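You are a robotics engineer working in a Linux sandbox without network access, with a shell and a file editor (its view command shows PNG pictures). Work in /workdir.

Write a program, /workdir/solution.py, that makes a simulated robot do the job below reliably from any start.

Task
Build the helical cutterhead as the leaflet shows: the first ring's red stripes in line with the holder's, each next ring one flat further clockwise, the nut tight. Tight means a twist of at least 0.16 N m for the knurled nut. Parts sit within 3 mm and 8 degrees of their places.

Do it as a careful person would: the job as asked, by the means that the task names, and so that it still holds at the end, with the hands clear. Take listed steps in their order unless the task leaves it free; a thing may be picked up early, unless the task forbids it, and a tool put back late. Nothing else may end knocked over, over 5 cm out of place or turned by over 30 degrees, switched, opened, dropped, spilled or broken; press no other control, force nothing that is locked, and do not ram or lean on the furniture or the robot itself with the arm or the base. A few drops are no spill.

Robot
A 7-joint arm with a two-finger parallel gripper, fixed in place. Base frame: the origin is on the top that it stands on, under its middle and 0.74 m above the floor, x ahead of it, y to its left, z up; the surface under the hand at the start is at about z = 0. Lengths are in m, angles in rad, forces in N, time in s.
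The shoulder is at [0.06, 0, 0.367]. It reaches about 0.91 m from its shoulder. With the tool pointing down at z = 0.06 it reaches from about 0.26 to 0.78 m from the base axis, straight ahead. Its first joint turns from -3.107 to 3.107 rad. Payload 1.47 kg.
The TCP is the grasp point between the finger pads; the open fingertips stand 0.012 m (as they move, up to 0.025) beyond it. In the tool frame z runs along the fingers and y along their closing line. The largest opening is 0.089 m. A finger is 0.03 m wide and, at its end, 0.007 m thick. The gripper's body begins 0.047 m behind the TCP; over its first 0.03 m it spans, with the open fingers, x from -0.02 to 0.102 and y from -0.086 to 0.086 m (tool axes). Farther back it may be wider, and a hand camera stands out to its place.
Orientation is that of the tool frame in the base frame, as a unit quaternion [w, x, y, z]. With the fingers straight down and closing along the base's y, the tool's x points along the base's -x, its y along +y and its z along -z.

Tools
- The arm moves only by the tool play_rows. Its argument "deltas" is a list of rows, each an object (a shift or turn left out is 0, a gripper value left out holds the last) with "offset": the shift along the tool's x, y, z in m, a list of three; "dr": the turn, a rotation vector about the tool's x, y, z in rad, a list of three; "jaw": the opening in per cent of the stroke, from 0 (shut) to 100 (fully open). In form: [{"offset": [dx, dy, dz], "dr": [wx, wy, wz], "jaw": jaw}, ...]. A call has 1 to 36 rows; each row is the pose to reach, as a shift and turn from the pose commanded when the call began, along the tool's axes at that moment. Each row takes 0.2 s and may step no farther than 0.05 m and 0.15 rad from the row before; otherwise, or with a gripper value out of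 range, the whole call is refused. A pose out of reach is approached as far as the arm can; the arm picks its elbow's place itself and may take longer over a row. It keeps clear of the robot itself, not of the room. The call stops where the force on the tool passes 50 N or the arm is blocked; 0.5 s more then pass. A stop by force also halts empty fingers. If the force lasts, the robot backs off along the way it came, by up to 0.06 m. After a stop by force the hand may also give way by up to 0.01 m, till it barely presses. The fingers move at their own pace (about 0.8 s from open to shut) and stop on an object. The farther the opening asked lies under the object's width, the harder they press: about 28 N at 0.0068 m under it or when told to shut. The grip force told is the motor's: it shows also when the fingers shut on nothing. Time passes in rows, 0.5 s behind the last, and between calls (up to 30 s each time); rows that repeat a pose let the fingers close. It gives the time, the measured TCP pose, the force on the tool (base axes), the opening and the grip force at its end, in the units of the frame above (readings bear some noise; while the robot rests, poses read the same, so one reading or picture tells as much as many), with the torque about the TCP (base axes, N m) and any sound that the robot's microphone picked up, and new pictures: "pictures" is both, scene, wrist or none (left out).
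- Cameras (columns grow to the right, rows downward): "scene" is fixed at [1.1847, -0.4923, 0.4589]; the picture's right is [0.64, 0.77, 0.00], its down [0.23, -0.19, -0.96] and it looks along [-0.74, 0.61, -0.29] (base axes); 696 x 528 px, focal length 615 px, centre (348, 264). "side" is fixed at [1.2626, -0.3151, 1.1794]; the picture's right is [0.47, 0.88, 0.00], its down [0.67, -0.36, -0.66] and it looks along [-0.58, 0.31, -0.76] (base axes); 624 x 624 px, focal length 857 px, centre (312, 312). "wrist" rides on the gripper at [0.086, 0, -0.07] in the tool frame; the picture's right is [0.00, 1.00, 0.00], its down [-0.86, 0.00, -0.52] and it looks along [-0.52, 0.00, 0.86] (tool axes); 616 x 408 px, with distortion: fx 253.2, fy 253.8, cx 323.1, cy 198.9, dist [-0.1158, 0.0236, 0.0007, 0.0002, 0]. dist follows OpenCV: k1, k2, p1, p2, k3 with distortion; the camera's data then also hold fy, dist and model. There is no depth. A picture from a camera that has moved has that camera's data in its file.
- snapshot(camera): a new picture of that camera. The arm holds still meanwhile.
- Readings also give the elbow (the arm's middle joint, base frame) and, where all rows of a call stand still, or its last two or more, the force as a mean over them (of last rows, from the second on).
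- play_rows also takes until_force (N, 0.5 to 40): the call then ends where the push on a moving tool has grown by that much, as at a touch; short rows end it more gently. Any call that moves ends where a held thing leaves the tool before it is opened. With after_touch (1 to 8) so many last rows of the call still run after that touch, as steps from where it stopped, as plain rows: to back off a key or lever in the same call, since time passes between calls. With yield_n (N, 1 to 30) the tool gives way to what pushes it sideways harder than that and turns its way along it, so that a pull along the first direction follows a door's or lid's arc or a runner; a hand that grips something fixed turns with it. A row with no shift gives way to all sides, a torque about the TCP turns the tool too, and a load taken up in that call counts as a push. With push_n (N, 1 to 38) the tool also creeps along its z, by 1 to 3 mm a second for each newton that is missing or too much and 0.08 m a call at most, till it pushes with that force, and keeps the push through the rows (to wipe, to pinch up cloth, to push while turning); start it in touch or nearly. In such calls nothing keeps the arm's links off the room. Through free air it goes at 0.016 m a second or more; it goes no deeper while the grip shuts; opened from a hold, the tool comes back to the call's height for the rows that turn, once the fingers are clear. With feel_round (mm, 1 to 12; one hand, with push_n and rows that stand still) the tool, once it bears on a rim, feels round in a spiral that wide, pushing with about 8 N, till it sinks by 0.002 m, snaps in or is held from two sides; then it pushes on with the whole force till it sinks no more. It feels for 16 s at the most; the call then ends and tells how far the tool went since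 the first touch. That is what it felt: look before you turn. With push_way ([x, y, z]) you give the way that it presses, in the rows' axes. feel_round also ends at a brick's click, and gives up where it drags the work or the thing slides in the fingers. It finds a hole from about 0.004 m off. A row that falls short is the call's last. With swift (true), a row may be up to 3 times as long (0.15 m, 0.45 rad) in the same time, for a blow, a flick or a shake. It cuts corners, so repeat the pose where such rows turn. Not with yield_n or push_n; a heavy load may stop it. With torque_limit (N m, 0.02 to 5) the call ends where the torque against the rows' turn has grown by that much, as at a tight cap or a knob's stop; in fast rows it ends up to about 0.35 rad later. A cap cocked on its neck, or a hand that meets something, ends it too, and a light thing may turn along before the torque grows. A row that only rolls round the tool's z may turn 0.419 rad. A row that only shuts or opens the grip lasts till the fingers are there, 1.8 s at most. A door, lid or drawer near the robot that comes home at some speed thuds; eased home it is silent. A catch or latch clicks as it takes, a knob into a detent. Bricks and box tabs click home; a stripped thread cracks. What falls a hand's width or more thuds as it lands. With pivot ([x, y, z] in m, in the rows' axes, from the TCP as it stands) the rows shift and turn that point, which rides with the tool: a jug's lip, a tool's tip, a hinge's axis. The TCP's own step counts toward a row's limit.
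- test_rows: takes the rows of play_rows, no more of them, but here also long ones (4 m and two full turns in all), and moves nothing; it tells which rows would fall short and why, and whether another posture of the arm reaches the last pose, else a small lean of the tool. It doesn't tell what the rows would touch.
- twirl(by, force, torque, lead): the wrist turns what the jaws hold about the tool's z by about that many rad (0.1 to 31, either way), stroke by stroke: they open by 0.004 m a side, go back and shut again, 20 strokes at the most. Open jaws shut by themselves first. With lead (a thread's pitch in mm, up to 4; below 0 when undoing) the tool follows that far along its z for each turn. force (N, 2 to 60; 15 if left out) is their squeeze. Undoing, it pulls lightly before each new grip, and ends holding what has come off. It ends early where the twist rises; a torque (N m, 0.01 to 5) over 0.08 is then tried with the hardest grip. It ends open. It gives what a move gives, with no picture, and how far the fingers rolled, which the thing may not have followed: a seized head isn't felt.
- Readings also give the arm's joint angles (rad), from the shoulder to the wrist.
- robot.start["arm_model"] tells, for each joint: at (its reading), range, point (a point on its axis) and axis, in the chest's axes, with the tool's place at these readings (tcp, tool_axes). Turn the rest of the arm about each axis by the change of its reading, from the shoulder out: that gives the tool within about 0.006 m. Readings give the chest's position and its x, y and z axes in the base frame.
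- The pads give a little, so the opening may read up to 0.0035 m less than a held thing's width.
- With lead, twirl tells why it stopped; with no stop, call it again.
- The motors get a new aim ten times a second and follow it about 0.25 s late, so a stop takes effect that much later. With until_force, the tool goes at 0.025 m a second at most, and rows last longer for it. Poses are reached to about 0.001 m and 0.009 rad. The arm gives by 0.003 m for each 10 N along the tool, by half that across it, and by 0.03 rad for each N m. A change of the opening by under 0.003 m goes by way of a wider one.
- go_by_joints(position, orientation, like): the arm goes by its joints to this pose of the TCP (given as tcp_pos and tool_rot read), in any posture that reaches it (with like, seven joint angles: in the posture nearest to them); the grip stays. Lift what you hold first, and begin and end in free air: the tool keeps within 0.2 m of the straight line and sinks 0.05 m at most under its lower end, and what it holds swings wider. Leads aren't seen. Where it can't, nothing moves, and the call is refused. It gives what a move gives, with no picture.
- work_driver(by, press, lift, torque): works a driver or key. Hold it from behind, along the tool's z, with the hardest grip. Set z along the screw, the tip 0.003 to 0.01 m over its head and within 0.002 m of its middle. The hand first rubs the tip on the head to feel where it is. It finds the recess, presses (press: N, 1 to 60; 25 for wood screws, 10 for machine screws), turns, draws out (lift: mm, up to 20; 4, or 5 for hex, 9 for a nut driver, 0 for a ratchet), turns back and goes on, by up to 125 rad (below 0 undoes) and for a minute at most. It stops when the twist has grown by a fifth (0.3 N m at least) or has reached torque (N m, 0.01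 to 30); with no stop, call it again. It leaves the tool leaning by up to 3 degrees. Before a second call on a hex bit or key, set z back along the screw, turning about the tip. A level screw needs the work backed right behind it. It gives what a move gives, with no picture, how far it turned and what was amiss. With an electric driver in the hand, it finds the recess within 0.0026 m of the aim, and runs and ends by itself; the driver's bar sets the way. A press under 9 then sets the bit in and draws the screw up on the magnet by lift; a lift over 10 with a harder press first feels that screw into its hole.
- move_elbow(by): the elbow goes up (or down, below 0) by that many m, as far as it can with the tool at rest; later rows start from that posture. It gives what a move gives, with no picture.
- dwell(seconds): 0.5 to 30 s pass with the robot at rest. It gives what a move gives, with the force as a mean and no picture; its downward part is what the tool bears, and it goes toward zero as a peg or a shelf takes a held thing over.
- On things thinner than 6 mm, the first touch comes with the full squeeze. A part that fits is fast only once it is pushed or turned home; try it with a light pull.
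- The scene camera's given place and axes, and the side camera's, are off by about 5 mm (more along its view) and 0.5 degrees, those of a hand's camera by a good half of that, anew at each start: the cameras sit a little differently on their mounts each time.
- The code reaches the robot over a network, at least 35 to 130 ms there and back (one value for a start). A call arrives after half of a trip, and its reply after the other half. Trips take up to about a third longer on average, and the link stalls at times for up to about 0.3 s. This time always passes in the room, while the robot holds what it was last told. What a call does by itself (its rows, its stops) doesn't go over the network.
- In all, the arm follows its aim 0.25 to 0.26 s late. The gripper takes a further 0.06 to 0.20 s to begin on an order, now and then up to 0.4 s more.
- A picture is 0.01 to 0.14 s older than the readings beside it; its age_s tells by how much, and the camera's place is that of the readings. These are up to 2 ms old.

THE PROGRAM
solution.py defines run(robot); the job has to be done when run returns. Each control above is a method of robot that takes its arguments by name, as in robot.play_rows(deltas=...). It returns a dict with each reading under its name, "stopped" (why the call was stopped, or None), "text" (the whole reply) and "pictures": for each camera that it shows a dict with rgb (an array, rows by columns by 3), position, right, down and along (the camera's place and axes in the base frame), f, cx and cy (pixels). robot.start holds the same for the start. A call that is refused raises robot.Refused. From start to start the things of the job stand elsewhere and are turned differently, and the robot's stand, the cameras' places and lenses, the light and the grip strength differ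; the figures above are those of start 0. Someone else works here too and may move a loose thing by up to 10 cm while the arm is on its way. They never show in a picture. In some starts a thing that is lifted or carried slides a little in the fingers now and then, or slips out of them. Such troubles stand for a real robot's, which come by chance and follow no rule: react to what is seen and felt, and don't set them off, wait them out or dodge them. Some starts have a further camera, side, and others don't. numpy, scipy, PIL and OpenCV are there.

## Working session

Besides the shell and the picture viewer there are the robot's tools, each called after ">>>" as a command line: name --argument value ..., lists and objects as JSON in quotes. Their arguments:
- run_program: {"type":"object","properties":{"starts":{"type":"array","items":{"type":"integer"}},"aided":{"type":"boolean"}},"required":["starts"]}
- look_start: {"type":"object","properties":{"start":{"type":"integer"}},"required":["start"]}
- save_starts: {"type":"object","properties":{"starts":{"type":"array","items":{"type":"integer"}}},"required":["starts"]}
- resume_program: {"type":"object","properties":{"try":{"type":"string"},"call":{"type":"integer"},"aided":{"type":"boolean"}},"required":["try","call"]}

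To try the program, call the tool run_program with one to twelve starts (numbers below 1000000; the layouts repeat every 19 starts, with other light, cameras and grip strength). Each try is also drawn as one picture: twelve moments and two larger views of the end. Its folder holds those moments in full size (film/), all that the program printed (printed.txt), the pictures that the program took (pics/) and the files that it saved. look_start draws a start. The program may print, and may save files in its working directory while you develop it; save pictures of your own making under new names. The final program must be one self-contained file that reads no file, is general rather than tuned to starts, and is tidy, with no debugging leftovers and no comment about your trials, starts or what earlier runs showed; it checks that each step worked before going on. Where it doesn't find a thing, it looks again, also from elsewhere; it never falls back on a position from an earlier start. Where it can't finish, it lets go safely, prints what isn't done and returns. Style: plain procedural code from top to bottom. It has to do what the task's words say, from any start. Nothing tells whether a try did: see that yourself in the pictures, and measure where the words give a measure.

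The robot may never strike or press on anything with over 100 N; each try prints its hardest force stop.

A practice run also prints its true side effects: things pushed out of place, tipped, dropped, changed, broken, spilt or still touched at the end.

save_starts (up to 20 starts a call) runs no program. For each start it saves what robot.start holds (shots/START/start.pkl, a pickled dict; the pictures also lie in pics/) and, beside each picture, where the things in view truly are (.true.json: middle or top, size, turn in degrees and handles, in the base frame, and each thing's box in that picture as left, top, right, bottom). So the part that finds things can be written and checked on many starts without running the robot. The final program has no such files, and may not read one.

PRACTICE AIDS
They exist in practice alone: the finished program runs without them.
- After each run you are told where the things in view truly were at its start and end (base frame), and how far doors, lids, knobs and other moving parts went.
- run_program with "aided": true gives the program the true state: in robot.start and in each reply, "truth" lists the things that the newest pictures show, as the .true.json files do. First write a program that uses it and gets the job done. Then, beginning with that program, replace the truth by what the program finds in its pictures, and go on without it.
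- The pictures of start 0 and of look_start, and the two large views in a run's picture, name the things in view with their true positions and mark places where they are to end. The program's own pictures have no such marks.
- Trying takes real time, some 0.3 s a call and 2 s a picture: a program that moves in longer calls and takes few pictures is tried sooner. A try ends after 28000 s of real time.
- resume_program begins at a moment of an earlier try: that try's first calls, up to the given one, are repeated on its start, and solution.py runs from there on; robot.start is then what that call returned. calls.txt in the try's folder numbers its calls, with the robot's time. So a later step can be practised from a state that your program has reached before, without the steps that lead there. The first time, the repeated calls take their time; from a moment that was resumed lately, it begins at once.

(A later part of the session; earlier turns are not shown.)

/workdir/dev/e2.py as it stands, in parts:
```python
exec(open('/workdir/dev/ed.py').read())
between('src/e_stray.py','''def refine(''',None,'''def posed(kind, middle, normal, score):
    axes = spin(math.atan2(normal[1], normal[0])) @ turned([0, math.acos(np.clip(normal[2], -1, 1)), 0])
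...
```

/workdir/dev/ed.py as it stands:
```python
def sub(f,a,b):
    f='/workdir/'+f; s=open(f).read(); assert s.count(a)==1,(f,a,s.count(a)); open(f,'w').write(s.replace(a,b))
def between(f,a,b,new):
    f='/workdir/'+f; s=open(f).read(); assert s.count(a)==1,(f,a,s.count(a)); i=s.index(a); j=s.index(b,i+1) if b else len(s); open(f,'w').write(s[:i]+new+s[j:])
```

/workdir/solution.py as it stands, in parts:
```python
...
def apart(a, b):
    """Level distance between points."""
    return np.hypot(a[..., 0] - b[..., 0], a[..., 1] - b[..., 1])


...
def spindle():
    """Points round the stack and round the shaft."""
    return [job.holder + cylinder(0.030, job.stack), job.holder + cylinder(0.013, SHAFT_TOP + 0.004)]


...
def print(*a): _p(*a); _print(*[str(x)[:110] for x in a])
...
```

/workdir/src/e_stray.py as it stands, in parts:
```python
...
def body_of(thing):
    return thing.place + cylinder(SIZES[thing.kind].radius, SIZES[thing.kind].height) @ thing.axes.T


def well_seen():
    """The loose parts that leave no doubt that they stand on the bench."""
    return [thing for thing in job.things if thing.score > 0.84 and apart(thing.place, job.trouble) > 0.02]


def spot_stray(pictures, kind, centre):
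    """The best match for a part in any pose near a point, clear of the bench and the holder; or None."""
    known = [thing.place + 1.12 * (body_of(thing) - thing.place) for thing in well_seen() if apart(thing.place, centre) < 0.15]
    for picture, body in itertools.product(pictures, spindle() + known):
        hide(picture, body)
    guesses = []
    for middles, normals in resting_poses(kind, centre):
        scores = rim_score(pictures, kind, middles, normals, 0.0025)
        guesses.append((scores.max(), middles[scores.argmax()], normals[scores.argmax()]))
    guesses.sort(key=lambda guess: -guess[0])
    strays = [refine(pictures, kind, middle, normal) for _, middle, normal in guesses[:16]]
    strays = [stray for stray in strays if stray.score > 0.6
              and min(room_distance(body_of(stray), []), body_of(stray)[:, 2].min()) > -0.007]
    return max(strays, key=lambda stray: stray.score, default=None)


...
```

```bash
cd /workdir && for s in 1 7 11 18; do echo == $s; grep -v "hover\|\] pre\|\] grip" runs/021_start$s/dev.txt | cut -c1-175 | tail -n +4 | head -60; done
```

```text
== 1
[28 60s] bench holder [480.3 339.7   0.6] 0.0 eye [-2.5 -2.7  4.1] leaflet [ 19.7 163.3  -0.6] 12
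[63 123s] stray knurled nut [630.  150.    0.6] yaw 0 score 1.00 tl 0 rel -0.00 lean 0.00 err [ -1.  -89.    0.1] tilt 0
[85 167s] track [ 3.9 -2.   2.8] 0.002 [0.286, -0.496, -0.302, 2.789, -0.438, 0.199, 0.309]
[92 178s] looked [570. 130.   0.] [np.float64(0.89)] F [ 0.3  0.3 -0.1] w 0.0887
[92 178s] stray knurled nut [560.6 127.2  15.3] yaw 12 score 0.89 tl 90 rel -0.00 lean 0.26 err [ 0.  -0.5  0.3] tilt 90
[106 207s] elbow [0.857, -0.44, -0.731, 2.464, -0.431, 0.782, 0.325] F [-0.4  0.3  0.4] w 0.0889
   [107] text: out of reach, approached as far as the arm can: row 1 [0.716, -0.396, -0.602, 2.471, -0.337, 0.756, 0.253]
[107 208s] elbow [0.716, -0.396, -0.602, 2.471, -0.337, 0.756, 0.253] chest axes: [[1.0, 0.0, 0.0], [0.0, 1.0, 0.0], [0.0, 0.0, 1.0]] F [-0.6  0.7  0.5] w 0.0889
FLIPPED 180
[109 210s] elbow [0.709, -0.41, -0.597, 2.484, -0.346, 0.759, 0.26] F [ 0.6  0.4 -1. ] w 0.0889
   [110] text: out of reach, approached as far as the arm can: row 1 [0.433, -0.361, -0.337, 2.491, -0.182, 0.733, 0.138]
[110 211s] elbow [0.433, -0.361, -0.337, 2.491, -0.182, 0.733, 0.138] chest axes: [[1.0, 0.0, 0.0], [0.0, 1.0, 0.0], [0.0, 0.0, 1.0]] F [-0.4  0.4 -0.4] w 0.0889
[124 231s] held knurled nut [477.1 343.3 216.2] yaw 39 score 0.93 tl 0 rel -0.00 lean 0.00 err [0.1 0.4 0.7] tilt 180
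[127 234s] down -0.0034 -0.0014 F [-0.1  0.1  0.2] w 0.0293
[135 246s] stray knurled nut [590.  220.    0.6] yaw 0 score 1.00 tl 0 rel 0.00 lean 0.00 err [ 113.  -123.  -214.9] tilt 180
[143 263s] elbow [1.855, -0.747, -1.332, 2.532, 0.99, -0.459, -1.567] F [ 0.3 -0.3 -0.6] w 0.0300
   [144] text: out of reach, approached as far as the arm can: row 1 [1.805, -0.26, -1.775, 2.56, -0.859, -0.41, 0.25]
[144 266s] elbow [1.805, -0.26, -1.775, 2.56, -0.859, -0.41, 0.25] chest axes: [[1.0, 0.0, 0.0], [0.0, 1.0, 0.0], [0.0, 0.0, 1.0]] F [-0.4 -0.1 -1.9] w 0.0300
[149 273s] tangled [2.555, -1.11, -2.475, 2.428, -0.272, -0.89, -0.812] F [-0.1  0.4  0.6] w 0.0409
[151 278s] untangled [0.295, -0.433, 0.005, 2.285, 0.007, 0.991, -0.007] F [-0.5 -0.4  0.3] w 0.0409
Setback: the nut didn't take the thread.
[153 281s] setback F [-0.7  0.4  0.9] w 0.0886
[172 307s] held knurled nut [479.2 341.9 213.2] yaw 19 score 0.94 tl 0 rel -0.00 lean 0.00 err [-0.8 -0.1  0.7] tilt 0
[175 311s] down -0.0007 0.0013 F [-2.3  1.3  3.4] w 0.0299
[176 312s] thread -0.0007 F [-0.6  0.8  0.6] w 0.0299
Stopped: would tighten now. Not done: knurled nut.
real 206 s, cpu 23 s, robot 316 s, calls 179
== 7
[28 56s] calibrated 50 0.13 F [-0.1 -0.1  0.2] w 0.0888
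[28 56s] bench holder [480.3 239.9   0.3] -0.0 eye [1.3 1.5 0.4] leaflet [ 15.1 171.7  -0.3] 12
[45 94s] stray knurled nut [550.   60.    0.3] yaw 0 score 1.00 tl 0 rel -0.00 lean 0.00 err [  10.  -299.    -0.2] tilt 0
[67 134s] elbow [0.145, -0.628, -0.417, 2.857, -0.668, 0.276, 0.476] F [ 0.5  0.4 -0.1] w 0.0889
   [68] text: out of reach, approached as far as the arm can: row 1 [0.016, -0.611, -0.257, 2.878, -0.433, 0.236, 0.309]
[68 135s] elbow [0.016, -0.611, -0.257, 2.878, -0.433, 0.236, 0.309] chest axes: [[1.0, 0.0, 0.0], [0.0, 1.0, 0.0], [0.0, 0.0, 1.0]] F [ 0.1  0.2 -0.6] w 0.0889
[69 137s] track [ 3.1 -2.7 -3.4] 0.005 [-0.557, 0.578, 0.398, 2.899, 0.162, -0.948, -0.267]
[70 138s] track [ 2.6 -2.7 -3.6] 0.005 [-0.555, 0.578, 0.396, 2.901, 0.166, -0.948, -0.267]
[75 146s] looked [540.  20.   0.] [np.float64(0.88)] F [-0.4 -0.8  0.7] w 0.0889
[75 146s] stray knurled nut [533.   20.4  15.3] yaw -179 score 0.88 tl 92 rel 0.00 lean 0.26 err [-0.5 -0.5  0. ] tilt 90
[82 162s] elbow [0.583, -0.398, -0.515, 2.485, -0.29, 0.759, 0.216] F [-0.3 -1.3 -0.2] w 0.0293
   [83] text: out of reach, approached as far as the arm can: row 1 [0.204, -0.347, -0.157, 2.491, -0.079, 0.735, 0.058]
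[83 163s] elbow [0.204, -0.347, -0.157, 2.491, -0.079, 0.735, 0.058] chest axes: [[1.0, 0.0, 0.0], [0.0, 1.0, 0.0], [0.0, 0.0, 1.0]] F [0.4 0.5 0.1] w 0.0293
[86 167s] track [-2.   1.1  4.4] 0.004 [-0.339, 0.951, 0.178, 2.597, 0.009, -1.365, -0.171]
FLIPPED []
[108 200s] stray knurled nut [540.   20.    0.3] yaw 0 score 1.00 tl 0 rel -0.00 lean 0.00 err [14.  89.  -0.2] tilt 180
[130 240s] elbow [0.187, -0.653, -0.463, 2.848, -0.716, 0.309, 0.503] F [-0.1 -0.8  0.3] w 0.0889
   [131] text: out of reach, approached as far as the arm can: row 1 [0.068, -0.63, -0.321, 2.868, -0.517, 0.267, 0.361]
[131 241s] elbow [0.068, -0.63, -0.321, 2.868, -0.517, 0.267, 0.361] chest axes: [[1.0, 0.0, 0.0], [0.0, 1.0, 0.0], [0.0, 0.0, 1.0]] F [-0.1 -0.2  0.6] w 0.0889
[138 252s] looked [540.  20.   0.] [np.float64(0.89)] F [-0.5 -0.6  0.7] w 0.0889
[138 252s] stray knurled nut [532.   19.8  15.5] yaw -178 score 0.89 tl 90 rel 0.00 lean 0.26 err [-0.5  0.   0.5] tilt 90
[152 280s] elbow [0.607, -0.476, -0.71, 2.487, -0.449, 0.801, 0.34] F [-0.8  0.  -0.6] w 0.0889
   [153] text: out of reach, approached as far as the arm can: row 1 [0.48, -0.435, -0.595, 2.494, -0.358, 0.773, 0.272]
[153 281s] elbow [0.48, -0.435, -0.595, 2.494, -0.358, 0.773, 0.272] chest axes: [[1.0, 0.0, 0.0], [0.0, 1.0, 0.0], [0.0, 0.0, 1.0]] F [-1.2 -0.9 -0.4] w 0.0889
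FLIPPED 0
[158 290s] elbow [0.365, -0.62, -0.408, 2.843, -0.637, 0.284, 0.454] F [-0.2 -0.8 -0.9] w 0.0889
   [159] text: out of reach, approached as far as the arm can: row 1 [0.162, -0.593, -0.147, 2.869, -0.237, 0.232, 0.169]
[159 291s] elbow [0.162, -0.593, -0.147, 2.869, -0.237, 0.232, 0.169] chest axes: [[1.0, 0.0, 0.0], [0.0, 1.0, 0.0], [0.0, 0.0, 1.0]] F [ 0.7 -0.7 -0.1] w 0.0889
[169 308s] looked [530. -70.   0.] [np.float64(0.93)] F [-0.3 -0.2  0.2] w 0.0889
[169 308s] stray knurled nut [525.8 -70.6   0.4] yaw 21 score 0.93 tl 2 rel 0.00 lean 0.26 err [ 0.  -0.5 -0.1] tilt 0
[176 324s] elbow [0.379, -0.421, -0.504, 2.503, -0.298, 0.764, 0.22] F [ 0.7 -0.5 -0.5] w 0.0297
   [177] text: out of reach, approached as far as the arm can: row 1 [0.045, -0.372, -0.188, 2.508, -0.101, 0.738, 0.072]
[177 325s] elbow [0.045, -0.372, -0.188, 2.508, -0.101, 0.738, 0.072] chest axes: [[1.0, 0.0, 0.0], [0.0, 1.0, 0.0], [0.0, 0.0, 1.0]] F [-0.4  0.  -0.5] w 0.0297
[202 360s] stray knurled nut [340.  -60.    0.3] yaw 0 score 1.00 tl 0 rel -0.00 lean 0.00 err [-90.    1.   -0.2] tilt 0
[209 374s] elbow [0.108, -0.867, -0.279, 2.768, -0.265, 1.07, 0.23] F [-0.8  0.2 -0.7] w 0.0300
   [210] text: out of reach, approached as far as the arm can: row 1 [-0.042, -0.843, -0.148, 2.772, -0.14, 1.049, 0.12]
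[210 374s] elbow [-0.042, -0.843, -0.148, 2.772, -0.14, 1.049, 0.12] chest axes: [[1.0, 0.0, 0.0], [0.0, 1.0, 0.0], [0.0, 0.0, 1.0]] F [ 0.1 -0.9 -1.3] w 0.0300
[233 413s] looked [ 520. -120.    0.] [np.float64(0.88)] F [-0.5  0.  -0.3] w 0.0888
[233 413s] stray knurled nut [ 522.8 -121.    15.3] yaw 167 score 0.88 tl 88 rel 0.00 lean 0.26 err [-0.5 -0.5  0.5] tilt 90
[240 429s] elbow [0.26, -0.424, -0.485, 2.513, -0.298, 0.763, 0.236] F [ 1.  -0.4 -0.5] w 0.0293
   [241] text: out of reach, approached as far as the arm can: row 1 [-0.075, -0.38, -0.166, 2.52, -0.099, 0.738, 0.086]
[241 430s] elbow [-0.075, -0.38, -0.166, 2.52, -0.099, 0.738, 0.086] chest axes: [[1.0, 0.0, 0.0], [0.0, 1.0, 0.0], [0.0, 0.0, 1.0]] F [ 0.   0.6 -1.1] w 0.0293
FLIPPED []
[266 467s] stray knurled nut [550.   60.    0.3] yaw 0 score 1.00 tl 0 rel 0.00 lean 0.00 err [13.  88.  -0.2] tilt 180
[274 483s] elbow [1.148, -0.536, -1.15, 2.829, 0.012, -0.33, -0.606] F [-0.4 -1.3 -1.9] w 0.0297
   [275] text: out of reach, approached as far as the arm can: row 1 [0.972, -0.255, -1.23, 2.723, -0.986, -0.45, 0.326]
[275 485s] elbow [0.972, -0.255, -1.23, 2.723, -0.986, -0.45, 0.326] chest axes: [[1.0, 0.0, 0.0], [0.0, 1.0, 0.0], [0.0, 0.0, 1.0]] F [-0.3  0.7 -1.3] w 0.0297
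[281 495s] elbow [1.134, -0.508, -0.935, 2.416, -0.581, 0.846, 0.442] F [-0.2  0.3 -0.2] w 0.0888
   [282] text: out of reach, approached as far as the arm can: row 1 [0.375, -0.304, -0.244, 2.443, -0.11, 0.73, 0.089]
[282 496s] elbow [0.375, -0.304, -0.244, 2.443, -0.11, 0.73, 0.089] chest axes: [[1.0, 0.0, 0.0], [0.0, 1.0, 0.0], [0.0, 0.0, 1.0]] F [-0.3 -0.1  0. ] w 0.0888
[297 522s] looked [550.  60.   0.] [np.float64(0.88)] F [-0.2  0.1  0.7] w 0.0888
[297 522s] stray knurled nut [543.1  57.3  15. ] yaw 25 score 0.88 tl 90 rel 0.00 lean 0.26 err [0. 0. 0.] tilt 90
[311 549s] elbow [0.658, -0.426, -0.681, 2.468, -0.396, 0.782, 0.3] F [ 0.5 -0.5 -0.5] w 0.0888
   [312] text: out of reach, approached as far as the arm can: row 1 [0.489, -0.382, -0.525, 2.475, -0.29, 0.756, 0.218]
[312 550s] elbow [0.489, -0.382, -0.525, 2.475, -0.29, 0.756, 0.218] chest axes: [[1.0, 0.0, 0.0], [0.0, 1.0, 0.0], [0.0, 0.0, 1.0]] F [-0.1 -0.5  0. ] w 0.0888
FLIPPED 0
[330 574s] stray knurled nut [550.   60.    0.3] yaw 0 score 1.00 tl 0 rel -0.00 lean 0.00 err [13.  89.  -0.2] tilt 0
[344 600s] elbow [0.925, -0.401, -0.763, 2.431, -0.412, 0.777, 0.309] F [-0.2  0.5  0.2] w 0.0887
   [345] text: out of reach, approached as far as the arm can: row 1 [0.771, -0.356, -0.623, 2.438, -0.316, 0.75, 0.236]
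[345 601s] elbow [0.771, -0.356, -0.623, 2.438, -0.316, 0.75, 0.236] chest axes: [[1.0, 0.0, 0.0], [0.0, 1.0, 0.0], [0.0, 0.0, 1.0]] F [-0.3  0.   0. ] w 0.0887
== 11
[28 59s] bench holder [530.1 140.3   0.4] 0.0 eye [ 2.5  0.9 -0.3] leaflet [-13.4 184.8   0.1] 12
[45 95s] stray knurled nut [620.  -50.    0.4] yaw 0 score 1.00 tl 0 rel 0.00 lean 0.00 err [ -64.  -140.    -0.1] tilt 0
[74 148s] looked [560. -60.   0.] [np.float64(0.89)] F [ 0.1 -0.3 -0.5] w 0.0887
[74 148s] stray knurled nut [562.4 -58.   15.1] yaw 171 score 0.89 tl 90 rel 0.00 lean 0.26 err [-0.   0.   0.1] tilt 90
[87 172s] tangled [-0.36, 0.487, 0.171, 2.532, -2.634, 0.89, 2.981] F [-0.2  0.3 -0.6] w 0.0408
[89 178s] untangled [-0.314, -0.436, 0.002, 2.293, 0.002, 0.986, 0.0] F [-0.9 -0.2  0.2] w 0.0408
FLIPPED 180
[106 201s] held knurled nut [529.4 141.4 215.1] yaw 36 score 0.89 tl 0 rel 0.00 lean 0.00 err [-0.6  0.4  0.6] tilt 180
[109 204s] down -0.0026 -0.0006 F [ 0.2 -0.2 -0.6] w 0.0302
[117 216s] stray knurled nut [500.  -40.    0.4] yaw 0 score 1.00 tl 0 rel 0.00 lean 0.00 err [ -30.  -181.  -214.1] tilt 180
[145 268s] elbow [-0.812, -0.405, 0.653, 2.463, 0.363, 0.773, -0.271] F [-0.4 -0.1  0.6] w 0.0886
   [146] text: out of reach, approached as far as the arm can: row 1 [-0.614, -0.36, 0.469, 2.466, 0.244, 0.75, -0.18]
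[146 269s] elbow [-0.614, -0.36, 0.469, 2.466, 0.244, 0.75, -0.18] chest axes: [[1.0, 0.0, 0.0], [0.0, 1.0, 0.0], [0.0, 0.0, 1.0]] F [0.4 0.5 0.8] w 0.0886
[147 270s] looked [540. -60.   0.] [np.float64(0.89)] F [-0.6  0.6  0.6] w 0.0886
[147 270s] stray knurled nut [545.9 -60.9  15.1] yaw 172 score 0.89 tl 90 rel 0.00 lean 0.26 err [0.5 0.  0.1] tilt 90
[155 288s] elbow [0.925, -0.796, -1.068, 2.747, 1.04, -0.456, -1.557] F [ 0.2  0.5 -0.2] w 0.0299
   [156] text: out of reach, approached as far as the arm can: row 1 [0.391, -0.26, -1.112, 2.754, -1.014, -0.464, 0.342]
[156 291s] elbow [0.391, -0.26, -1.112, 2.754, -1.014, -0.464, 0.342] chest axes: [[1.0, 0.0, 0.0], [0.0, 1.0, 0.0], [0.0, 0.0, 1.0]] F [ 1.5 -0.9  0.1] w 0.0299
[162 301s] elbow [0.538, -0.52, -0.801, 2.48, -0.534, 0.827, 0.401] F [-0.2  0.1 -0.1] w 0.0888
   [163] text: out of reach, approached as far as the arm can: row 1 [0.18, -0.403, -0.48, 2.499, -0.281, 0.752, 0.209]
[163 303s] elbow [0.18, -0.403, -0.48, 2.499, -0.281, 0.752, 0.209] chest axes: [[1.0, 0.0, 0.0], [0.0, 1.0, 0.0], [0.0, 0.0, 1.0]] F [ 0.2 -0.4  0.2] w 0.0888
Setback: the nut didn't take the thread.
[164 303s] setback F [-0.4 -0.1  0. ] w 0.0888
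[167 307s] elbow [0.101, -0.648, -0.403, 2.676, -0.351, 0.826, 0.265] F [ 0.4  0.2 -0.2] w 0.0888
   [168] text: out of reach, approached as far as the arm can: row 1 [-0.054, -0.614, -0.258, 2.677, -0.22, 0.805, 0.164]
[168 308s] elbow [-0.054, -0.614, -0.258, 2.677, -0.22, 0.805, 0.164] chest axes: [[1.0, 0.0, 0.0], [0.0, 1.0, 0.0], [0.0, 0.0, 1.0]] F [-0.1  0.1 -0.3] w 0.0888
[184 330s] held knurled nut [528.8 140.8 214.9] yaw 36 score 0.88 tl 0 rel 0.00 lean 0.00 err [-0.2  0.8  0.4] tilt 0
[191 338s] down -0.0005 0.0015 F [ 0.4 -0.3  2.3] w 0.0296
[192 339s] thread -0.0005 F [ 0.5 -1.4  0.5] w 0.0296
Stopped: would tighten now. Not done: knurled nut.
real 221 s, cpu 29 s, robot 342 s, calls 195
== 18
[28 58s] bench holder [480.  339.8   0.2] 0.0 eye [ 1.3 -0.1  1.8] leaflet [  6.8 185.    1.1] 12
[46 96s] stray knurled nut [590.  160.    0.2] yaw 0 score 1.00 tl 0 rel -0.00 lean 0.00 err [-91.  -28.   -0.3] tilt 0
[75 149s] looked [540. 160.   0.] [np.float64(0.89)] F [ 0.5 -0.2  0.1] w 0.0887
[75 149s] stray knurled nut [531.8 158.5  15.3] yaw 18 score 0.89 tl 90 rel -0.00 lean 0.26 err [ 0.  -0.5  0.4] tilt 90
FLIPPED 180
[105 200s] held knurled nut [481.6 340.1 216.6] yaw 19 score 0.96 tl 0 rel -0.00 lean 0.00 err [-0.4 -0.9  0.1] tilt 180
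[108 204s] down -0.0029 -0.0008 F [ 1.3  0.  -0.2] w 0.0299
[116 216s] stray knurled nut [490.  200.    0.2] yaw 0 score 1.00 tl 0 rel -0.00 lean 0.00 err [   8.  -141.  -216.3] tilt 180
[135 252s] elbow [0.271, -0.639, 0.483, 2.834, 0.738, 0.311, -0.522] F [-0.7  0.1  0.5] w 0.0885
   [136] text: out of reach, approached as far as the arm can: row 1 [0.403, -0.611, 0.328, 2.855, 0.52, 0.264, -0.367]
[136 253s] elbow [0.403, -0.611, 0.328, 2.855, 0.52, 0.264, -0.367] chest axes: [[1.0, 0.0, 0.0], [0.0, 1.0, 0.0], [0.0, 0.0, 1.0]] F [-1.   0.3 -0.9] w 0.0885
[145 270s] elbow [-0.211, -0.438, 0.613, 2.491, 0.374, 0.777, -0.279] F [-0.5  0.9  0.4] w 0.0885
   [146] text: out of reach, approached as far as the arm can: row 1 [0.002, -0.389, 0.414, 2.496, 0.239, 0.75, -0.178]
[146 271s] elbow [0.002, -0.389, 0.414, 2.496, 0.239, 0.75, -0.178] chest axes: [[1.0, 0.0, 0.0], [0.0, 1.0, 0.0], [0.0, 0.0, 1.0]] F [-0.5 -0.6 -0.3] w 0.0885
[147 272s] looked [490. 200.   0.] [np.float64(0.89)] F [ 0.5 -0.1 -0.8] w 0.0885
[147 272s] stray knurled nut [484.6 191.4  14.9] yaw 24 score 0.89 tl 90 rel 0.00 lean 0.26 err [-0.5  0.  -0.1] tilt 90
[155 290s] elbow [-1.134, -0.456, 1.508, 2.625, 0.044, -0.333, 0.534] F [-1.5 -0.2 -1.3] w 0.0302
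   [156] text: out of reach, approached as far as the arm can: row 1 [-1.292, -0.243, 1.871, 2.534, 0.883, -0.417, -0.291]
[156 292s] elbow [-1.292, -0.243, 1.871, 2.534, 0.883, -0.417, -0.291] chest axes: [[1.0, 0.0, 0.0], [0.0, 1.0, 0.0], [0.0, 0.0, 1.0]] F [ 0.4 -0.3 -0.3] w 0.0302
[161 299s] tangled [-2.114, -1.028, 2.651, 2.391, 0.377, -0.932, 0.572] F [0.5 0.2 0. ] w 0.0407
[163 305s] untangled [0.298, -0.435, 0.01, 2.288, 0.0, 0.988, 0.003] F [ 1.4 -1.1  0.8] w 0.0407
Setback: the nut didn't take the thread.
[165 308s] setback F [ 0.2  0.1 -0.3] w 0.0889
[184 334s] held knurled nut [479.4 339.6 215.3] yaw 19 score 0.96 tl 0 rel -0.00 lean 0.00 err [-0.7 -0.4 -0.2] tilt 1
[191 341s] down -0.0005 0.0015 F [-0.5 -0.3  2.4] w 0.0301
[192 342s] thread -0.0005 F [0.  0.6 0.8] w 0.0301
Stopped: would tighten now. Not done: knurled nut.
real 223 s, cpu 28 s, robot 346 s, calls 195
```

```bash
cd /workdir && cat > dev/final.py <<'E'
import glob,ast,re,builtins,collections
text=''.join(open(f).read() for f in sorted(glob.glob('/workdir/src/*.py')))
text=''.join(l for l in text.splitlines(True) if 'job.dev(' not in l)
tree=ast.parse(text); open('/workdir/solution.py','w').write(text)
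loads=collections.Counter(n.id for n in ast.walk(tree) if isinstance(n,ast.Name) and isinstance(n.ctx,ast.Load))
top=set()
for n in tree.body:
    if isinstance(n,(ast.FunctionDef,ast.ClassDef)): names=[n.name]
    elif isinstance(n,ast.Assign): names=[x.id for t in n.targets for x in ast.walk(t) if isinstance(x,ast.Name)]
    elif isinstance(n,(ast.Import,ast.ImportFrom)): names=[a.asname or a.name for a in n.names]
    else: names=[]
    for x in names:
        if x in top: print('twice',x)
        top.add(x)
        if not loads[x] and x!='run': print('unused',x)
for f in tree.body:
    if isinstance(f,ast.FunctionDef):
        st={n.id for n in ast.walk(f) if isinstance(n,ast.Name) and isinstance(n.ctx,ast.Store)}|{a.arg for a in ast.walk(f) if isinstance(a,ast.arg)}|{h.name for h in ast.walk(f) if isinstance(h,ast.ExceptHandler) and h.name}|{g.name for g in ast.walk(f) if isinstance(g,ast.FunctionDef) and g is not f}
        ld={n.id for n in ast.walk(f) if isinstance(n,ast.Name) and isinstance(n.ctx,ast.Load)}
        for x in st-ld-{'_'}: print('unused local',f.name,x)
        for x in ld-st-top-set(dir(builtins)): print('undefined',f.name,x)
        for x in st&top: print('shadows',f.name,x)
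at=collections.defaultdict(set)
for n in ast.walk(tree):
    if isinstance(n,ast.Attribute) and isinstance(n.value,ast.Name) and n.value.id=='job': at[n.attr].add(type(n.ctx).__name__)
print('job attrs one-sided',{k:v for k,v in at.items() if len(v)<2})
print(len(text.splitlines()),'lines; longest',max(map(len,text.splitlines())),'; triple blanks',text.count('\n\n\n\n'), '; words', re.findall(r'truth|open\(|pickle|dev\b|debug|trial\b',text))
E
python3 dev/final.py; cat runs/021_start1/printed.txt | cut -c1-200; ls runs/021_start1
```

```text
shadows spot_stray known
job attrs one-sided {}
1378 lines; longest 127 ; triple blanks 0 ; words []
Setback: the nut didn't take the thread.
Stopped: would tighten now. Not done: knurled nut.
real 206 s, cpu 23 s, robot 316 s, calls 179
calls.txt
dev.txt
film
film.png
log.pkl
pics
printed.txt
solution.py
```

```bash
cd /workdir && python3 - <<'E'
import sys; sys.path.insert(0,'dev')
from ed import *
sub('src/e_stray.py','''    known = [thing.place + 1.12 * (body_of(thing) - thing.place) for thing in well_seen() if apart(thing.place, centre) < 0.15]
    for picture, body in itertools.product(pictures, spindle() + known):''','''    others = [thing.place + 1.12 * (body_of(thing) - thing.place)
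              for thing in well_seen() if apart(thing.place, centre) < 0.15]
    for picture, body in itertools.product(pictures, spindle() + others):''')
E
python3 dev/final.py; awk 'length>120{print FILENAME": "FNR": "length}' solution.py; md5sum solution.py; cp solution.py dev/clean_v1.py
```

```text
job attrs one-sided {}
1379 lines; longest 124 ; triple blanks 0 ; words []
solution.py: 1067: 124
solution.py: 1124: 124
solution.py: 1131: 122
solution.py: 1170: 124
ef8c0d2db74277b2757f5ac4b351bb6f  solution.py
```

>>> run_program --starts '[19,20,21,22,23,24,25,26,27,28]'

```text
start 19: the program ran to its end; ended at 697 s after 354 calls; force stops 0; side effects: none; picture: runs/022_start19/film.png
truly, at the start (base frame, m): cutter ring middle [0.38, 0.081, 0.008], turned -29.0 degrees; cutter ring middle [0.332, 0.167, 0.008], turned -96.0 degrees; cutter ring middle [0.229, 0.101, 0.008], turned 144.0 degrees; cutter ring middle [0.52, 0.292, 0.008], turned -138.0 degrees; cutter ring middle [0.253, 0.191, 0.008], turned 3.0 degrees; cutter ring middle [0.205, 0.288, 0.008], turned 5.0 degrees; cutter ring middle [0.298, 0.272, 0.008], turned 162.0 degrees; end collar middle [0.376, 0.282, 0.005], turned -32.0 degrees; ball bearing middle [0.602, 0.108, 0.005], turned 82.0 degrees; bearing housing middle [0.468, 0.05, 0.007], turned -29.0 degrees; drive pulley middle [0.796, 0.052, 0.012], turned -35.0 degrees; knurled nut middle [0.707, 0.16, 0.007], turned 96.0 degrees
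truly, at the end (base frame, m): cutter ring middle [0.48, 0.19, 0.053], turned -60.0 degrees; cutter ring middle [0.48, 0.19, 0.068], turned -120.0 degrees; cutter ring middle [0.48, 0.19, 0.113], turned 60.0 degrees; cutter ring middle [0.48, 0.19, 0.038], turned -1.0 degrees; cutter ring middle [0.48, 0.19, 0.098], turned -60.0 degrees; cutter ring middle [0.48, 0.19, 0.128], turned 0.0 degrees; cutter ring middle [0.48, 0.19, 0.083], turned -180.0 degrees; end collar middle [0.48, 0.19, 0.14], turned -38.0 degrees; ball bearing middle [0.48, 0.19, 0.15], turned 95.0 degrees; bearing housing middle [0.481, 0.19, 0.152], turned 0.0 degrees; drive pulley middle [0.48, 0.19, 0.167], turned -1.0 degrees; knurled nut middle [0.48, 0.19, 0.186], turned 111.0 degrees; leaflet middle [0.481, 0.452, 0.133], turned 2.0 degrees
Setback: the cutter ring isn't where it was seen.
The cutterhead is built.

start 20: the program ran to its end; ended at 769 s after 391 calls; force stops 0; side effects: none; picture: runs/022_start20/film.png
truly, at the start (base frame, m): cutter ring middle [0.36, 0.257, 0.008], turned 65.0 degrees; cutter ring middle [0.336, 0.172, 0.008], turned 72.0 degrees; cutter ring middle [0.172, 0.235, 0.008], turned 165.0 degrees; cutter ring middle [0.332, 0.348, 0.008], turned 109.0 degrees; cutter ring middle [0.24, 0.341, 0.008], turned 11.0 degrees; cutter ring middle [0.173, 0.454, 0.008], turned -46.0 degrees; cutter ring middle [0.308, 0.436, 0.008], turned -179.0 degrees; end collar middle [0.673, 0.355, 0.005], turned 172.0 degrees; ball bearing middle [0.76, 0.257, 0.005], turned -4.0 degrees; bearing housing middle [0.489, 0.226, 0.007], turned -48.0 degrees; drive pulley middle [0.655, 0.442, 0.012], turned 152.0 degrees; knurled nut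 middle [0.771, 0.377, 0.007], turned 107.0 degrees; leaflet middle [0.504, 0.599, 0.133], turned -1.0 degrees
truly, at the end (base frame, m): cutter ring middle [0.48, 0.34, 0.038], turned 0.0 degrees; cutter ring middle [0.48, 0.34, 0.083], turned 0.0 degrees; cutter ring middle [0.48, 0.34, 0.128], turned -180.0 degrees; cutter ring middle [0.48, 0.34, 0.053], turned 120.0 degrees; cutter ring middle [0.48, 0.34, 0.098], turned -60.0 degrees; cutter ring middle [0.48, 0.34, 0.113], turned -120.0 degrees; cutter ring middle [0.48, 0.34, 0.068], turned -120.0 degrees; end collar middle [0.48, 0.34, 0.14], turned -179.0 degrees; ball bearing middle [0.48, 0.34, 0.15], turned 14.0 degrees; bearing housing middle [0.48, 0.341, 0.152], turned -60.0 degrees; drive pulley middle [0.48, 0.34, 0.167], turned 1.0 degrees; knurled nut middle [0.48, 0.34, 0.186], turned 120.0 degrees; leaflet middle [0.504, 0.599, 0.133], turned -1.0 degrees
Setback: the cutter ring isn't where it was seen.
The cutterhead is built.

start 21: the program ran to its end; ended at 817 s after 421 calls; force stops 0; side effects: pressed on green panel with the arm or base; picture: runs/022_start21/film.png
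truly, at the start (base frame, m): cutter ring middle [0.677, -0.289, 0.008], turned -99.0 degrees; cutter ring middle [0.585, -0.322, 0.008], turned -173.0 degrees; cutter ring middle [0.742, -0.428, 0.008], turned -93.0 degrees; cutter ring middle [0.375, -0.384, 0.008], turned 36.0 degrees; cutter ring middle [0.65, -0.458, 0.008], turned 140.0 degrees; cutter ring middle [0.58, -0.625, 0.008], turned -154.0 degrees; cutter ring middle [0.468, -0.48, 0.008], turned -42.0 degrees; end collar middle [0.299, -0.095, 0.005], turned -156.0 degrees; ball bearing middle [0.533, -0.086, 0.005], turned 139.0 degrees; bearing housing middle [0.362, 0.083, 0.007], turned 133.0 degrees; drive pulley middle [0.302, -0.262, 0.012], turned -52.0 degrees; knurled nut middle [0.209, -0.07, 0.007], turned -175.0 degrees
truly, at the end (base frame, m): cutter ring middle [0.446, -0.29, 0.083], turned -45.0 degrees; cutter ring middle [0.446, -0.29, 0.053], turned 75.0 degrees; cutter ring middle [0.445, -0.29, 0.113], turned -165.0 degrees; cutter ring middle [0.445, -0.29, 0.038], turned 135.0 degrees; cutter ring middle [0.446, -0.29, 0.098], turned 76.0 degrees; cutter ring middle [0.445, -0.29, 0.128], turned 136.0 degrees; cutter ring middle [0.445, -0.29, 0.068], turned 15.0 degrees; end collar middle [0.445, -0.29, 0.14], turned -172.0 degrees; ball bearing middle [0.446, -0.29, 0.15], turned 112.0 degrees; bearing housing middle [0.446, -0.291, 0.152], turned 75.0 degrees; drive pulley middle [0.445, -0.29, 0.167], turned 135.0 degrees; knurled nut middle [0.445, -0.29, 0.186], turned 172.0 degrees; leaflet middle [0.166, -0.406, 0.133], turned 136.0 degrees
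Setback: stopped in row 1: the arm was blocked (forearm on something outside); the commanded pose is now the measured one.
Setback: stopped in row 1: the arm was blocked (forearm on something outside); the commanded pose is now the measured one.
The cutterhead is built.

start 22: the program ran to its end; ended at 833 s after 448 calls; force stops 0; side effects: none; picture: runs/022_start22/film.png
truly, at the start (base frame, m): cutter ring middle [0.084, -0.351, 0.008], turned 2.0 degrees; cutter ring middle [0.103, -0.171, 0.008], turned 1.0 degrees; cutter ring middle [0.189, -0.003, 0.008], turned 28.0 degrees; cutter ring middle [0.192, -0.193, 0.008], turned -169.0 degrees; cutter ring middle [0.169, -0.093, 0.008], turned -63.0 degrees; cutter ring middle [0.376, -0.041, 0.008], turned 103.0 degrees; cutter ring middle [0.315, -0.209, 0.008], turned 142.0 degrees; end collar middle [0.239, -0.601, 0.005], turned 78.0 degrees; ball bearing middle [0.106, -0.485, 0.005], turned -1.0 degrees; bearing housing middle [0.32, -0.475, 0.007], turned 30.0 degrees; drive pulley middle [0.162, -0.311, 0.012], turned -24.0 degrees; knurled nut middle [0.196, -0.701, 0.007], turned 146.0 degrees; leaflet middle [0.508, -0.353, 0.133], turned -92.0 degrees
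truly, at the end (base frame, m): cutter ring middle [0.24, -0.33, 0.068], turned -30.0 degrees; cutter ring middle [0.24, -0.33, 0.098], turned 30.0 degrees; cutter ring middle [0.24, -0.33, 0.128], turned -90.0 degrees; cutter ring middle [0.24, -0.33, 0.053], turned -150.0 degrees; cutter ring middle [0.24, -0.33, 0.113], turned 150.0 degrees; cutter ring middle [0.24, -0.33, 0.083], turned 90.0 degrees; cutter ring middle [0.24, -0.33, 0.038], turned 90.0 degrees; end collar middle [0.24, -0.33, 0.14], turned 93.0 degrees; ball bearing middle [0.24, -0.33, 0.15], turned 14.0 degrees; bearing housing middle [0.24, -0.331, 0.152], turned 30.0 degrees; drive pulley middle [0.24, -0.33, 0.167], turned -89.0 degrees; knurled nut middle [0.24, -0.33, 0.186], turned 169.0 degrees; leaflet middle [0.508, -0.353, 0.133], turned -92.0 degrees
Setback: stopped in row 2: the held thing left the tool; the commanded pose is now the measured one.
The cutterhead is built.

start 23: the program ran to its end; ended at 736 s after 381 calls; force stops 0; side effects: none; picture: runs/022_start23/film.png
truly, at the start (base frame, m): cutter ring middle [0.403, -0.016, 0.008], turned -25.0 degrees; cutter ring middle [0.315, 0.02, 0.008], turned 75.0 degrees; cutter ring middle [0.195, 0.097, 0.008], turned 157.0 degrees; cutter ring middle [0.727, 0.155, 0.008], turned -147.0 degrees; cutter ring middle [0.353, 0.101, 0.008], turned 5.0 degrees; cutter ring middle [0.266, 0.19, 0.008], turned 154.0 degrees; cutter ring middle [0.411, 0.261, 0.008], turned 143.0 degrees; end collar middle [0.822, 0.256, 0.005], turned -90.0 degrees; ball bearing middle [0.687, 0.08, 0.005], turned -61.0 degrees; bearing housing middle [0.616, 0.234, 0.007], turned 44.0 degrees; drive pulley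 middle [0.611, 0.003, 0.012], turned 119.0 degrees; knurled nut middle [0.75, 0.05, 0.007], turned -129.0 degrees
truly, at the end (base frame, m): cutter ring middle [0.53, 0.14, 0.068], turned 60.0 degrees; cutter ring middle [0.53, 0.14, 0.098], turned 121.0 degrees; cutter ring middle [0.53, 0.14, 0.128], turned -180.0 degrees; cutter ring middle [0.53, 0.14, 0.053], turned 120.0 degrees; cutter ring middle [0.53, 0.14, 0.038], turned 0.0 degrees; cutter ring middle [0.53, 0.14, 0.113], turned 61.0 degrees; cutter ring middle [0.53, 0.14, 0.083], turned -180.0 degrees; end collar middle [0.53, 0.14, 0.14], turned -80.0 degrees; ball bearing middle [0.53, 0.14, 0.15], turned -53.0 degrees; bearing housing middle [0.531, 0.14, 0.152], turned 60.0 degrees; drive pulley middle [0.53, 0.14, 0.167], turned 0.0 degrees; knurled nut middle [0.53, 0.14, 0.186], turned -107.0 degrees; leaflet middle [0.53, 0.419, 0.133], turned 0.0 degrees
Setback: the cutter ring isn't where it was seen.
The cutterhead is built.

start 24: the program ran to its end; ended at 790 s after 388 calls; force stops 0; side effects: none; picture: runs/022_start24/film.png
truly, at the start (base frame, m): cutter ring middle [0.432, 0.053, 0.008], turned -83.0 degrees; cutter ring middle [0.289, 0.139, 0.008], turned 37.0 degrees; cutter ring middle [0.168, 0.158, 0.008], turned 146.0 degrees; cutter ring middle [0.387, 0.338, 0.008], turned -86.0 degrees; cutter ring middle [0.357, 0.246, 0.008], turned 21.0 degrees; cutter ring middle [0.052, 0.305, 0.008], turned -29.0 degrees; cutter ring middle [0.282, 0.337, 0.008], turned 144.0 degrees; end collar middle [0.707, 0.126, 0.005], turned 163.0 degrees; ball bearing middle [0.386, 0.149, 0.005], turned -85.0 degrees; bearing housing middle [0.679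, 0.219, 0.007], turned -132.0 degrees; drive pulley middle [0.742, 0.395, 0.012], turned 126.0 degrees; knurled nut middle [0.808, 0.147, 0.007], turned 172.0 degrees
truly, at the end (base frame, m): cutter ring middle [0.48, 0.24, 0.068], turned -120.0 degrees; cutter ring middle [0.48, 0.24, 0.083], turned 0.0 degrees; cutter ring middle [0.48, 0.24, 0.128], turned 180.0 degrees; cutter ring middle [0.48, 0.24, 0.053], turned -60.0 degrees; cutter ring middle [0.48, 0.24, 0.038], turned 0.0 degrees; cutter ring middle [0.48, 0.24, 0.113], turned -120.0 degrees; cutter ring middle [0.48, 0.24, 0.098], turned 120.0 degrees; end collar middle [0.48, 0.24, 0.14], turned -177.0 degrees; ball bearing middle [0.48, 0.24, 0.15], turned -56.0 degrees; bearing housing middle [0.479, 0.24, 0.152], turned -119.0 degrees; drive pulley middle [0.48, 0.24, 0.167], turned 1.0 degrees; knurled nut middle [0.48, 0.24, 0.186], turned -169.0 degrees; leaflet middle [0.476, 0.501, 0.133], turned -2.0 degrees
The cutterhead is built.

start 25: the program ran to its end; ended at 776 s after 410 calls; force stops 0; side effects: none; picture: runs/022_start25/film.png
truly, at the start (base frame, m): cutter ring middle [0.397, 0.039, 0.008], turned 153.0 degrees; cutter ring middle [0.274, 0.095, 0.008], turned 99.0 degrees; cutter ring middle [0.223, 0.011, 0.008], turned 146.0 degrees; cutter ring middle [0.382, 0.138, 0.008], turned -75.0 degrees; cutter ring middle [0.281, 0.189, 0.008], turned 32.0 degrees; cutter ring middle [0.179, 0.205, 0.008], turned -172.0 degrees; cutter ring middle [0.273, 0.288, 0.008], turned 154.0 degrees; end collar middle [0.688, 0.071, 0.005], turned -88.0 degrees; ball bearing middle [0.371, 0.265, 0.005], turned 90.0 degrees; bearing housing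 middle [0.605, 0.119, 0.007], turned -8.0 degrees; drive pulley middle [0.732, 0.328, 0.012], turned 105.0 degrees; knurled nut middle [0.602, 0.227, 0.007], turned 28.0 degrees
truly, at the end (base frame, m): cutter ring middle [0.48, 0.19, 0.038], turned 180.0 degrees; cutter ring middle [0.48, 0.19, 0.068], turned 60.0 degrees; cutter ring middle [0.48, 0.19, 0.128], turned -180.0 degrees; cutter ring middle [0.48, 0.19, 0.098], turned -60.0 degrees; cutter ring middle [0.48, 0.19, 0.053], turned -60.0 degrees; cutter ring middle [0.48, 0.19, 0.113], turned -120.0 degrees; cutter ring middle [0.48, 0.19, 0.083], turned 180.0 degrees; end collar middle [0.48, 0.19, 0.14], turned -73.0 degrees; ball bearing middle [0.48, 0.19, 0.15], turned 66.0 degrees; bearing housing middle [0.481, 0.19, 0.152], turned 3.0 degrees; drive pulley middle [0.48, 0.19, 0.167], turned 0.0 degrees; knurled nut middle [0.48, 0.19, 0.186], turned 32.0 degrees; leaflet middle [0.441, 0.452, 0.133], turned -4.0 degrees
The cutterhead is built.

start 26: the program ran to its end; ended at 815 s after 516 calls; force stops 0; side effects: none; picture: runs/022_start26/film.png
truly, at the start (base frame, m): cutter ring middle [0.589, 0.165, 0.008], turned 73.0 degrees; cutter ring middle [0.369, 0.06, 0.008], turned 63.0 degrees; cutter ring middle [0.166, 0.199, 0.008], turned 123.0 degrees; cutter ring middle [0.344, 0.236, 0.008], turned -95.0 degrees; cutter ring middle [0.284, 0.122, 0.008], turned -12.0 degrees; cutter ring middle [0.144, 0.329, 0.008], turned -93.0 degrees; cutter ring middle [0.244, 0.284, 0.008], turned 179.0 degrees; end collar middle [0.713, 0.125, 0.005], turned -36.0 degrees; ball bearing middle [0.455, 0.067, 0.005], turned 105.0 degrees; bearing housing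 middle [0.653, 0.333, 0.007], turned -45.0 degrees; drive pulley middle [0.764, 0.331, 0.012], turned -163.0 degrees; knurled nut middle [0.54, 0.359, 0.007], turned 29.0 degrees
truly, at the end (base frame, m): cutter ring middle [0.48, 0.24, 0.038], turned -180.0 degrees; cutter ring middle [0.48, 0.24, 0.068], turned 60.0 degrees; cutter ring middle [0.48, 0.24, 0.128], turned -180.0 degrees; cutter ring middle [0.48, 0.24, 0.053], turned 120.0 degrees; cutter ring middle [0.48, 0.24, 0.083], turned 0.0 degrees; cutter ring middle [0.48, 0.24, 0.113], turned -120.0 degrees; cutter ring middle [0.48, 0.24, 0.098], turned 120.0 degrees; end collar middle [0.48, 0.24, 0.14], turned -15.0 degrees; ball bearing middle [0.48, 0.24, 0.15], turned 128.0 degrees; bearing housing middle [0.48, 0.24, 0.152], turned -62.0 degrees; drive pulley middle [0.48, 0.24, 0.167], turned 0.0 degrees; knurled nut middle [0.52, 0.31, 0.007], turned 72.0 degrees; leaflet middle [0.493, 0.511, 0.133], turned 2.0 degrees
Setback: stopped in row 15: the held thing left the tool; the commanded pose is now the measured one.
Setback: stopped in row 13: the held thing left the tool; the commanded pose is now the measured one.
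Setback: stopped in row 17: the held thing left the tool; the commanded pose is now the measured one.
Setback: the knurled nut can't be reached.
Setback: the knurled nut can't be reached.
Setback: the fallen knurled nut can't be reached.
Setback: the knurled nut can't be reached.
Setback: the knurled nut can't be reached.
Setback: the fallen knurled nut can't be reached.
Setback: the knurled nut can't be reached.
Setback: the knurled nut can't be reached.
Setback: the fallen knurled nut can't be reached.
Setback: the knurled nut can't be reached.
Setback: the knurled nut can't be reached.
Setback: the fallen knurled nut can't be reached.
Setback: the knurled nut can't be reached.
Setback: the knurled nut can't be reached.
Setback: the fallen knurled nut can't be reached.
Stopped: the knurled nut couldn't be fitted. Not done: knurled nut.

start 27: the program ran to its end; ended at 732 s after 374 calls; force stops 0; side effects: none; picture: runs/022_start27/film.png
truly, at the start (base frame, m): cutter ring middle [0.261, 0.352, 0.008], turned -77.0 degrees; cutter ring middle [0.163, 0.421, 0.008], turned 72.0 degrees; cutter ring middle [0.252, 0.484, 0.008], turned 38.0 degrees; cutter ring middle [0.361, 0.265, 0.008], turned 67.0 degrees; cutter ring middle [0.37, 0.432, 0.008], turned -72.0 degrees; cutter ring middle [0.48, 0.541, 0.008], turned -13.0 degrees; cutter ring middle [0.45, 0.36, 0.008], turned 83.0 degrees; end collar middle [0.19, 0.184, 0.005], turned -155.0 degrees; ball bearing middle [0.459, 0.282, 0.005], turned 167.0 degrees; bearing housing middle [0.447, 0.027, 0.007], turned 47.0 degrees; drive pulley middle [0.42, -0.149, 0.012], turned -129.0 degrees; knurled nut middle [0.275, 0.034, 0.007], turned -91.0 degrees
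truly, at the end (base frame, m): cutter ring middle [0.34, 0.17, 0.053], turned -150.0 degrees; cutter ring middle [0.34, 0.17, 0.098], turned 30.0 degrees; cutter ring middle [0.34, 0.17, 0.113], turned -29.0 degrees; cutter ring middle [0.34, 0.17, 0.038], turned 90.0 degrees; cutter ring middle [0.34, 0.17, 0.083], turned -90.0 degrees; cutter ring middle [0.34, 0.17, 0.128], turned -90.0 degrees; cutter ring middle [0.34, 0.17, 0.068], turned -30.0 degrees; end collar middle [0.34, 0.17, 0.14], turned -124.0 degrees; ball bearing middle [0.34, 0.17, 0.15], turned 49.0 degrees; bearing housing middle [0.34, 0.17, 0.152], turned 90.0 degrees; drive pulley middle [0.34, 0.17, 0.167], turned -90.0 degrees; knurled nut middle [0.34, 0.17, 0.186], turned -70.0 degrees; leaflet middle [0.607, 0.254, 0.133], turned -90.0 degrees
Setback: stopped in row 9: the held thing left the tool; the commanded pose is now the measured one.
Setback: the cutter ring isn't where it was seen.
The cutterhead is built.

start 28: the program ran to its end; ended at 836 s after 428 calls; force stops 0; side effects: none; picture: runs/022_start28/film.png
truly, at the start (base frame, m): cutter ring middle [0.462, 0.079, 0.008], turned -111.0 degrees; cutter ring middle [0.29, 0.002, 0.008], turned -11.0 degrees; cutter ring middle [0.166, 0.082, 0.008], turned 105.0 degrees; cutter ring middle [0.32, 0.285, 0.008], turned -48.0 degrees; cutter ring middle [0.176, 0.218, 0.008], turned 137.0 degrees; cutter ring middle [0.149, 0.431, 0.008], turned 93.0 degrees; cutter ring middle [0.282, 0.373, 0.008], turned -87.0 degrees; end collar middle [0.61, 0.261, 0.005], turned -69.0 degrees; ball bearing middle [0.714, 0.25, 0.005], turned 62.0 degrees; bearing housing middle [0.496, 0.36,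 0.007], turned -162.0 degrees; drive pulley middle [0.612, 0.126, 0.012], turned 149.0 degrees; knurled nut middle [0.702, 0.328, 0.007], turned -78.0 degrees
truly, at the end (base frame, m): cutter ring middle [0.48, 0.24, 0.038], turned 0.0 degrees; cutter ring middle [0.48, 0.24, 0.083], turned 0.0 degrees; cutter ring middle [0.48, 0.24, 0.128], turned 180.0 degrees; cutter ring middle [0.48, 0.24, 0.053], turned -60.0 degrees; cutter ring middle [0.48, 0.24, 0.113], turned 60.0 degrees; cutter ring middle [0.48, 0.24, 0.098], turned -60.0 degrees; cutter ring middle [0.48, 0.24, 0.068], turned -120.0 degrees; end collar middle [0.48, 0.24, 0.14], turned -61.0 degrees; ball bearing middle [0.48, 0.24, 0.15], turned 70.0 degrees; bearing housing middle [0.481, 0.24, 0.152], turned -119.0 degrees; drive pulley middle [0.48, 0.24, 0.167], turned -1.0 degrees; knurled nut middle [0.48, 0.24, 0.186], turned -39.0 degrees; leaflet middle [0.464, 0.521, 0.133], turned 0.0 degrees
Setback: the cutter ring isn't where it was seen.
Setback: stopped in row 22: the held thing left the tool; the commanded pose is now the measured one.
Setback: stopped in row 7: the held thing left the tool; the commanded pose is now the measured one.
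The cutterhead is built.
```

```bash
cd /workdir && ls runs/022_start21 runs/022_start21/film && grep -n -v play_rows runs/022_start21/calls.txt | head -60; cat runs/022_start21/printed.txt
```

```text
runs/022_start21:
calls.txt
film
film.png
pics
printed.txt
solution.py

runs/022_start21/film:
00_0s.png
01_27s.png
02_71s.png
03_98s.png
04_144s.png
05_180s.png
06_256s.png
07_320s.png
08_443s.png
09_549s.png
10_775s.png
11_817s.png
1:1 4.6 s go_by_joints
32:32 75.0 s test_rows
54:54 110.7 s test_rows
77:77 146.8 s test_rows
99:99 180.1 s test_rows
121:121 214.0 s test_rows
130:130 228.2 s test_rows
138:138 240.8 s test_rows
160:160 275.5 s test_rows
169:169 288.4 s test_rows
177:177 301.8 s test_rows
199:199 338.6 s test_rows
208:208 354.8 s test_rows
217:217 371.3 s test_rows
237:237 399.9 s move_elbow
240:240 402.7 s test_rows
262:262 433.9 s test_rows
285:285 465.0 s test_rows
309:309 499.1 s move_elbow
312:312 502.9 s test_rows
337:337 543.1 s test_rows
342:342 550.2 s move_elbow
343:343 551.0 s go_by_joints
346:346 554.2 s move_elbow
349:349 557.8 s move_elbow
350:350 557.9 s test_rows
355:355 564.6 s move_elbow
356:356 565.4 s go_by_joints
362:362 573.7 s move_elbow
368:368 582.5 s test_rows
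374:374 593.3 s move_elbow
376:376 594.4 s test_rows
386:386 608.6 s test_rows
406:406 673.2 s twirl
408:408 723.9 s twirl
410:410 774.6 s twirl
412:412 789.6 s twirl
414:414 810.0 s twirl
Setback: stopped in row 1: the arm was blocked (forearm on something outside); the commanded pose is now the measured one.
Setback: stopped in row 1: the arm was blocked (forearm on something outside); the commanded pose is now the measured one.
The cutterhead is built.
```

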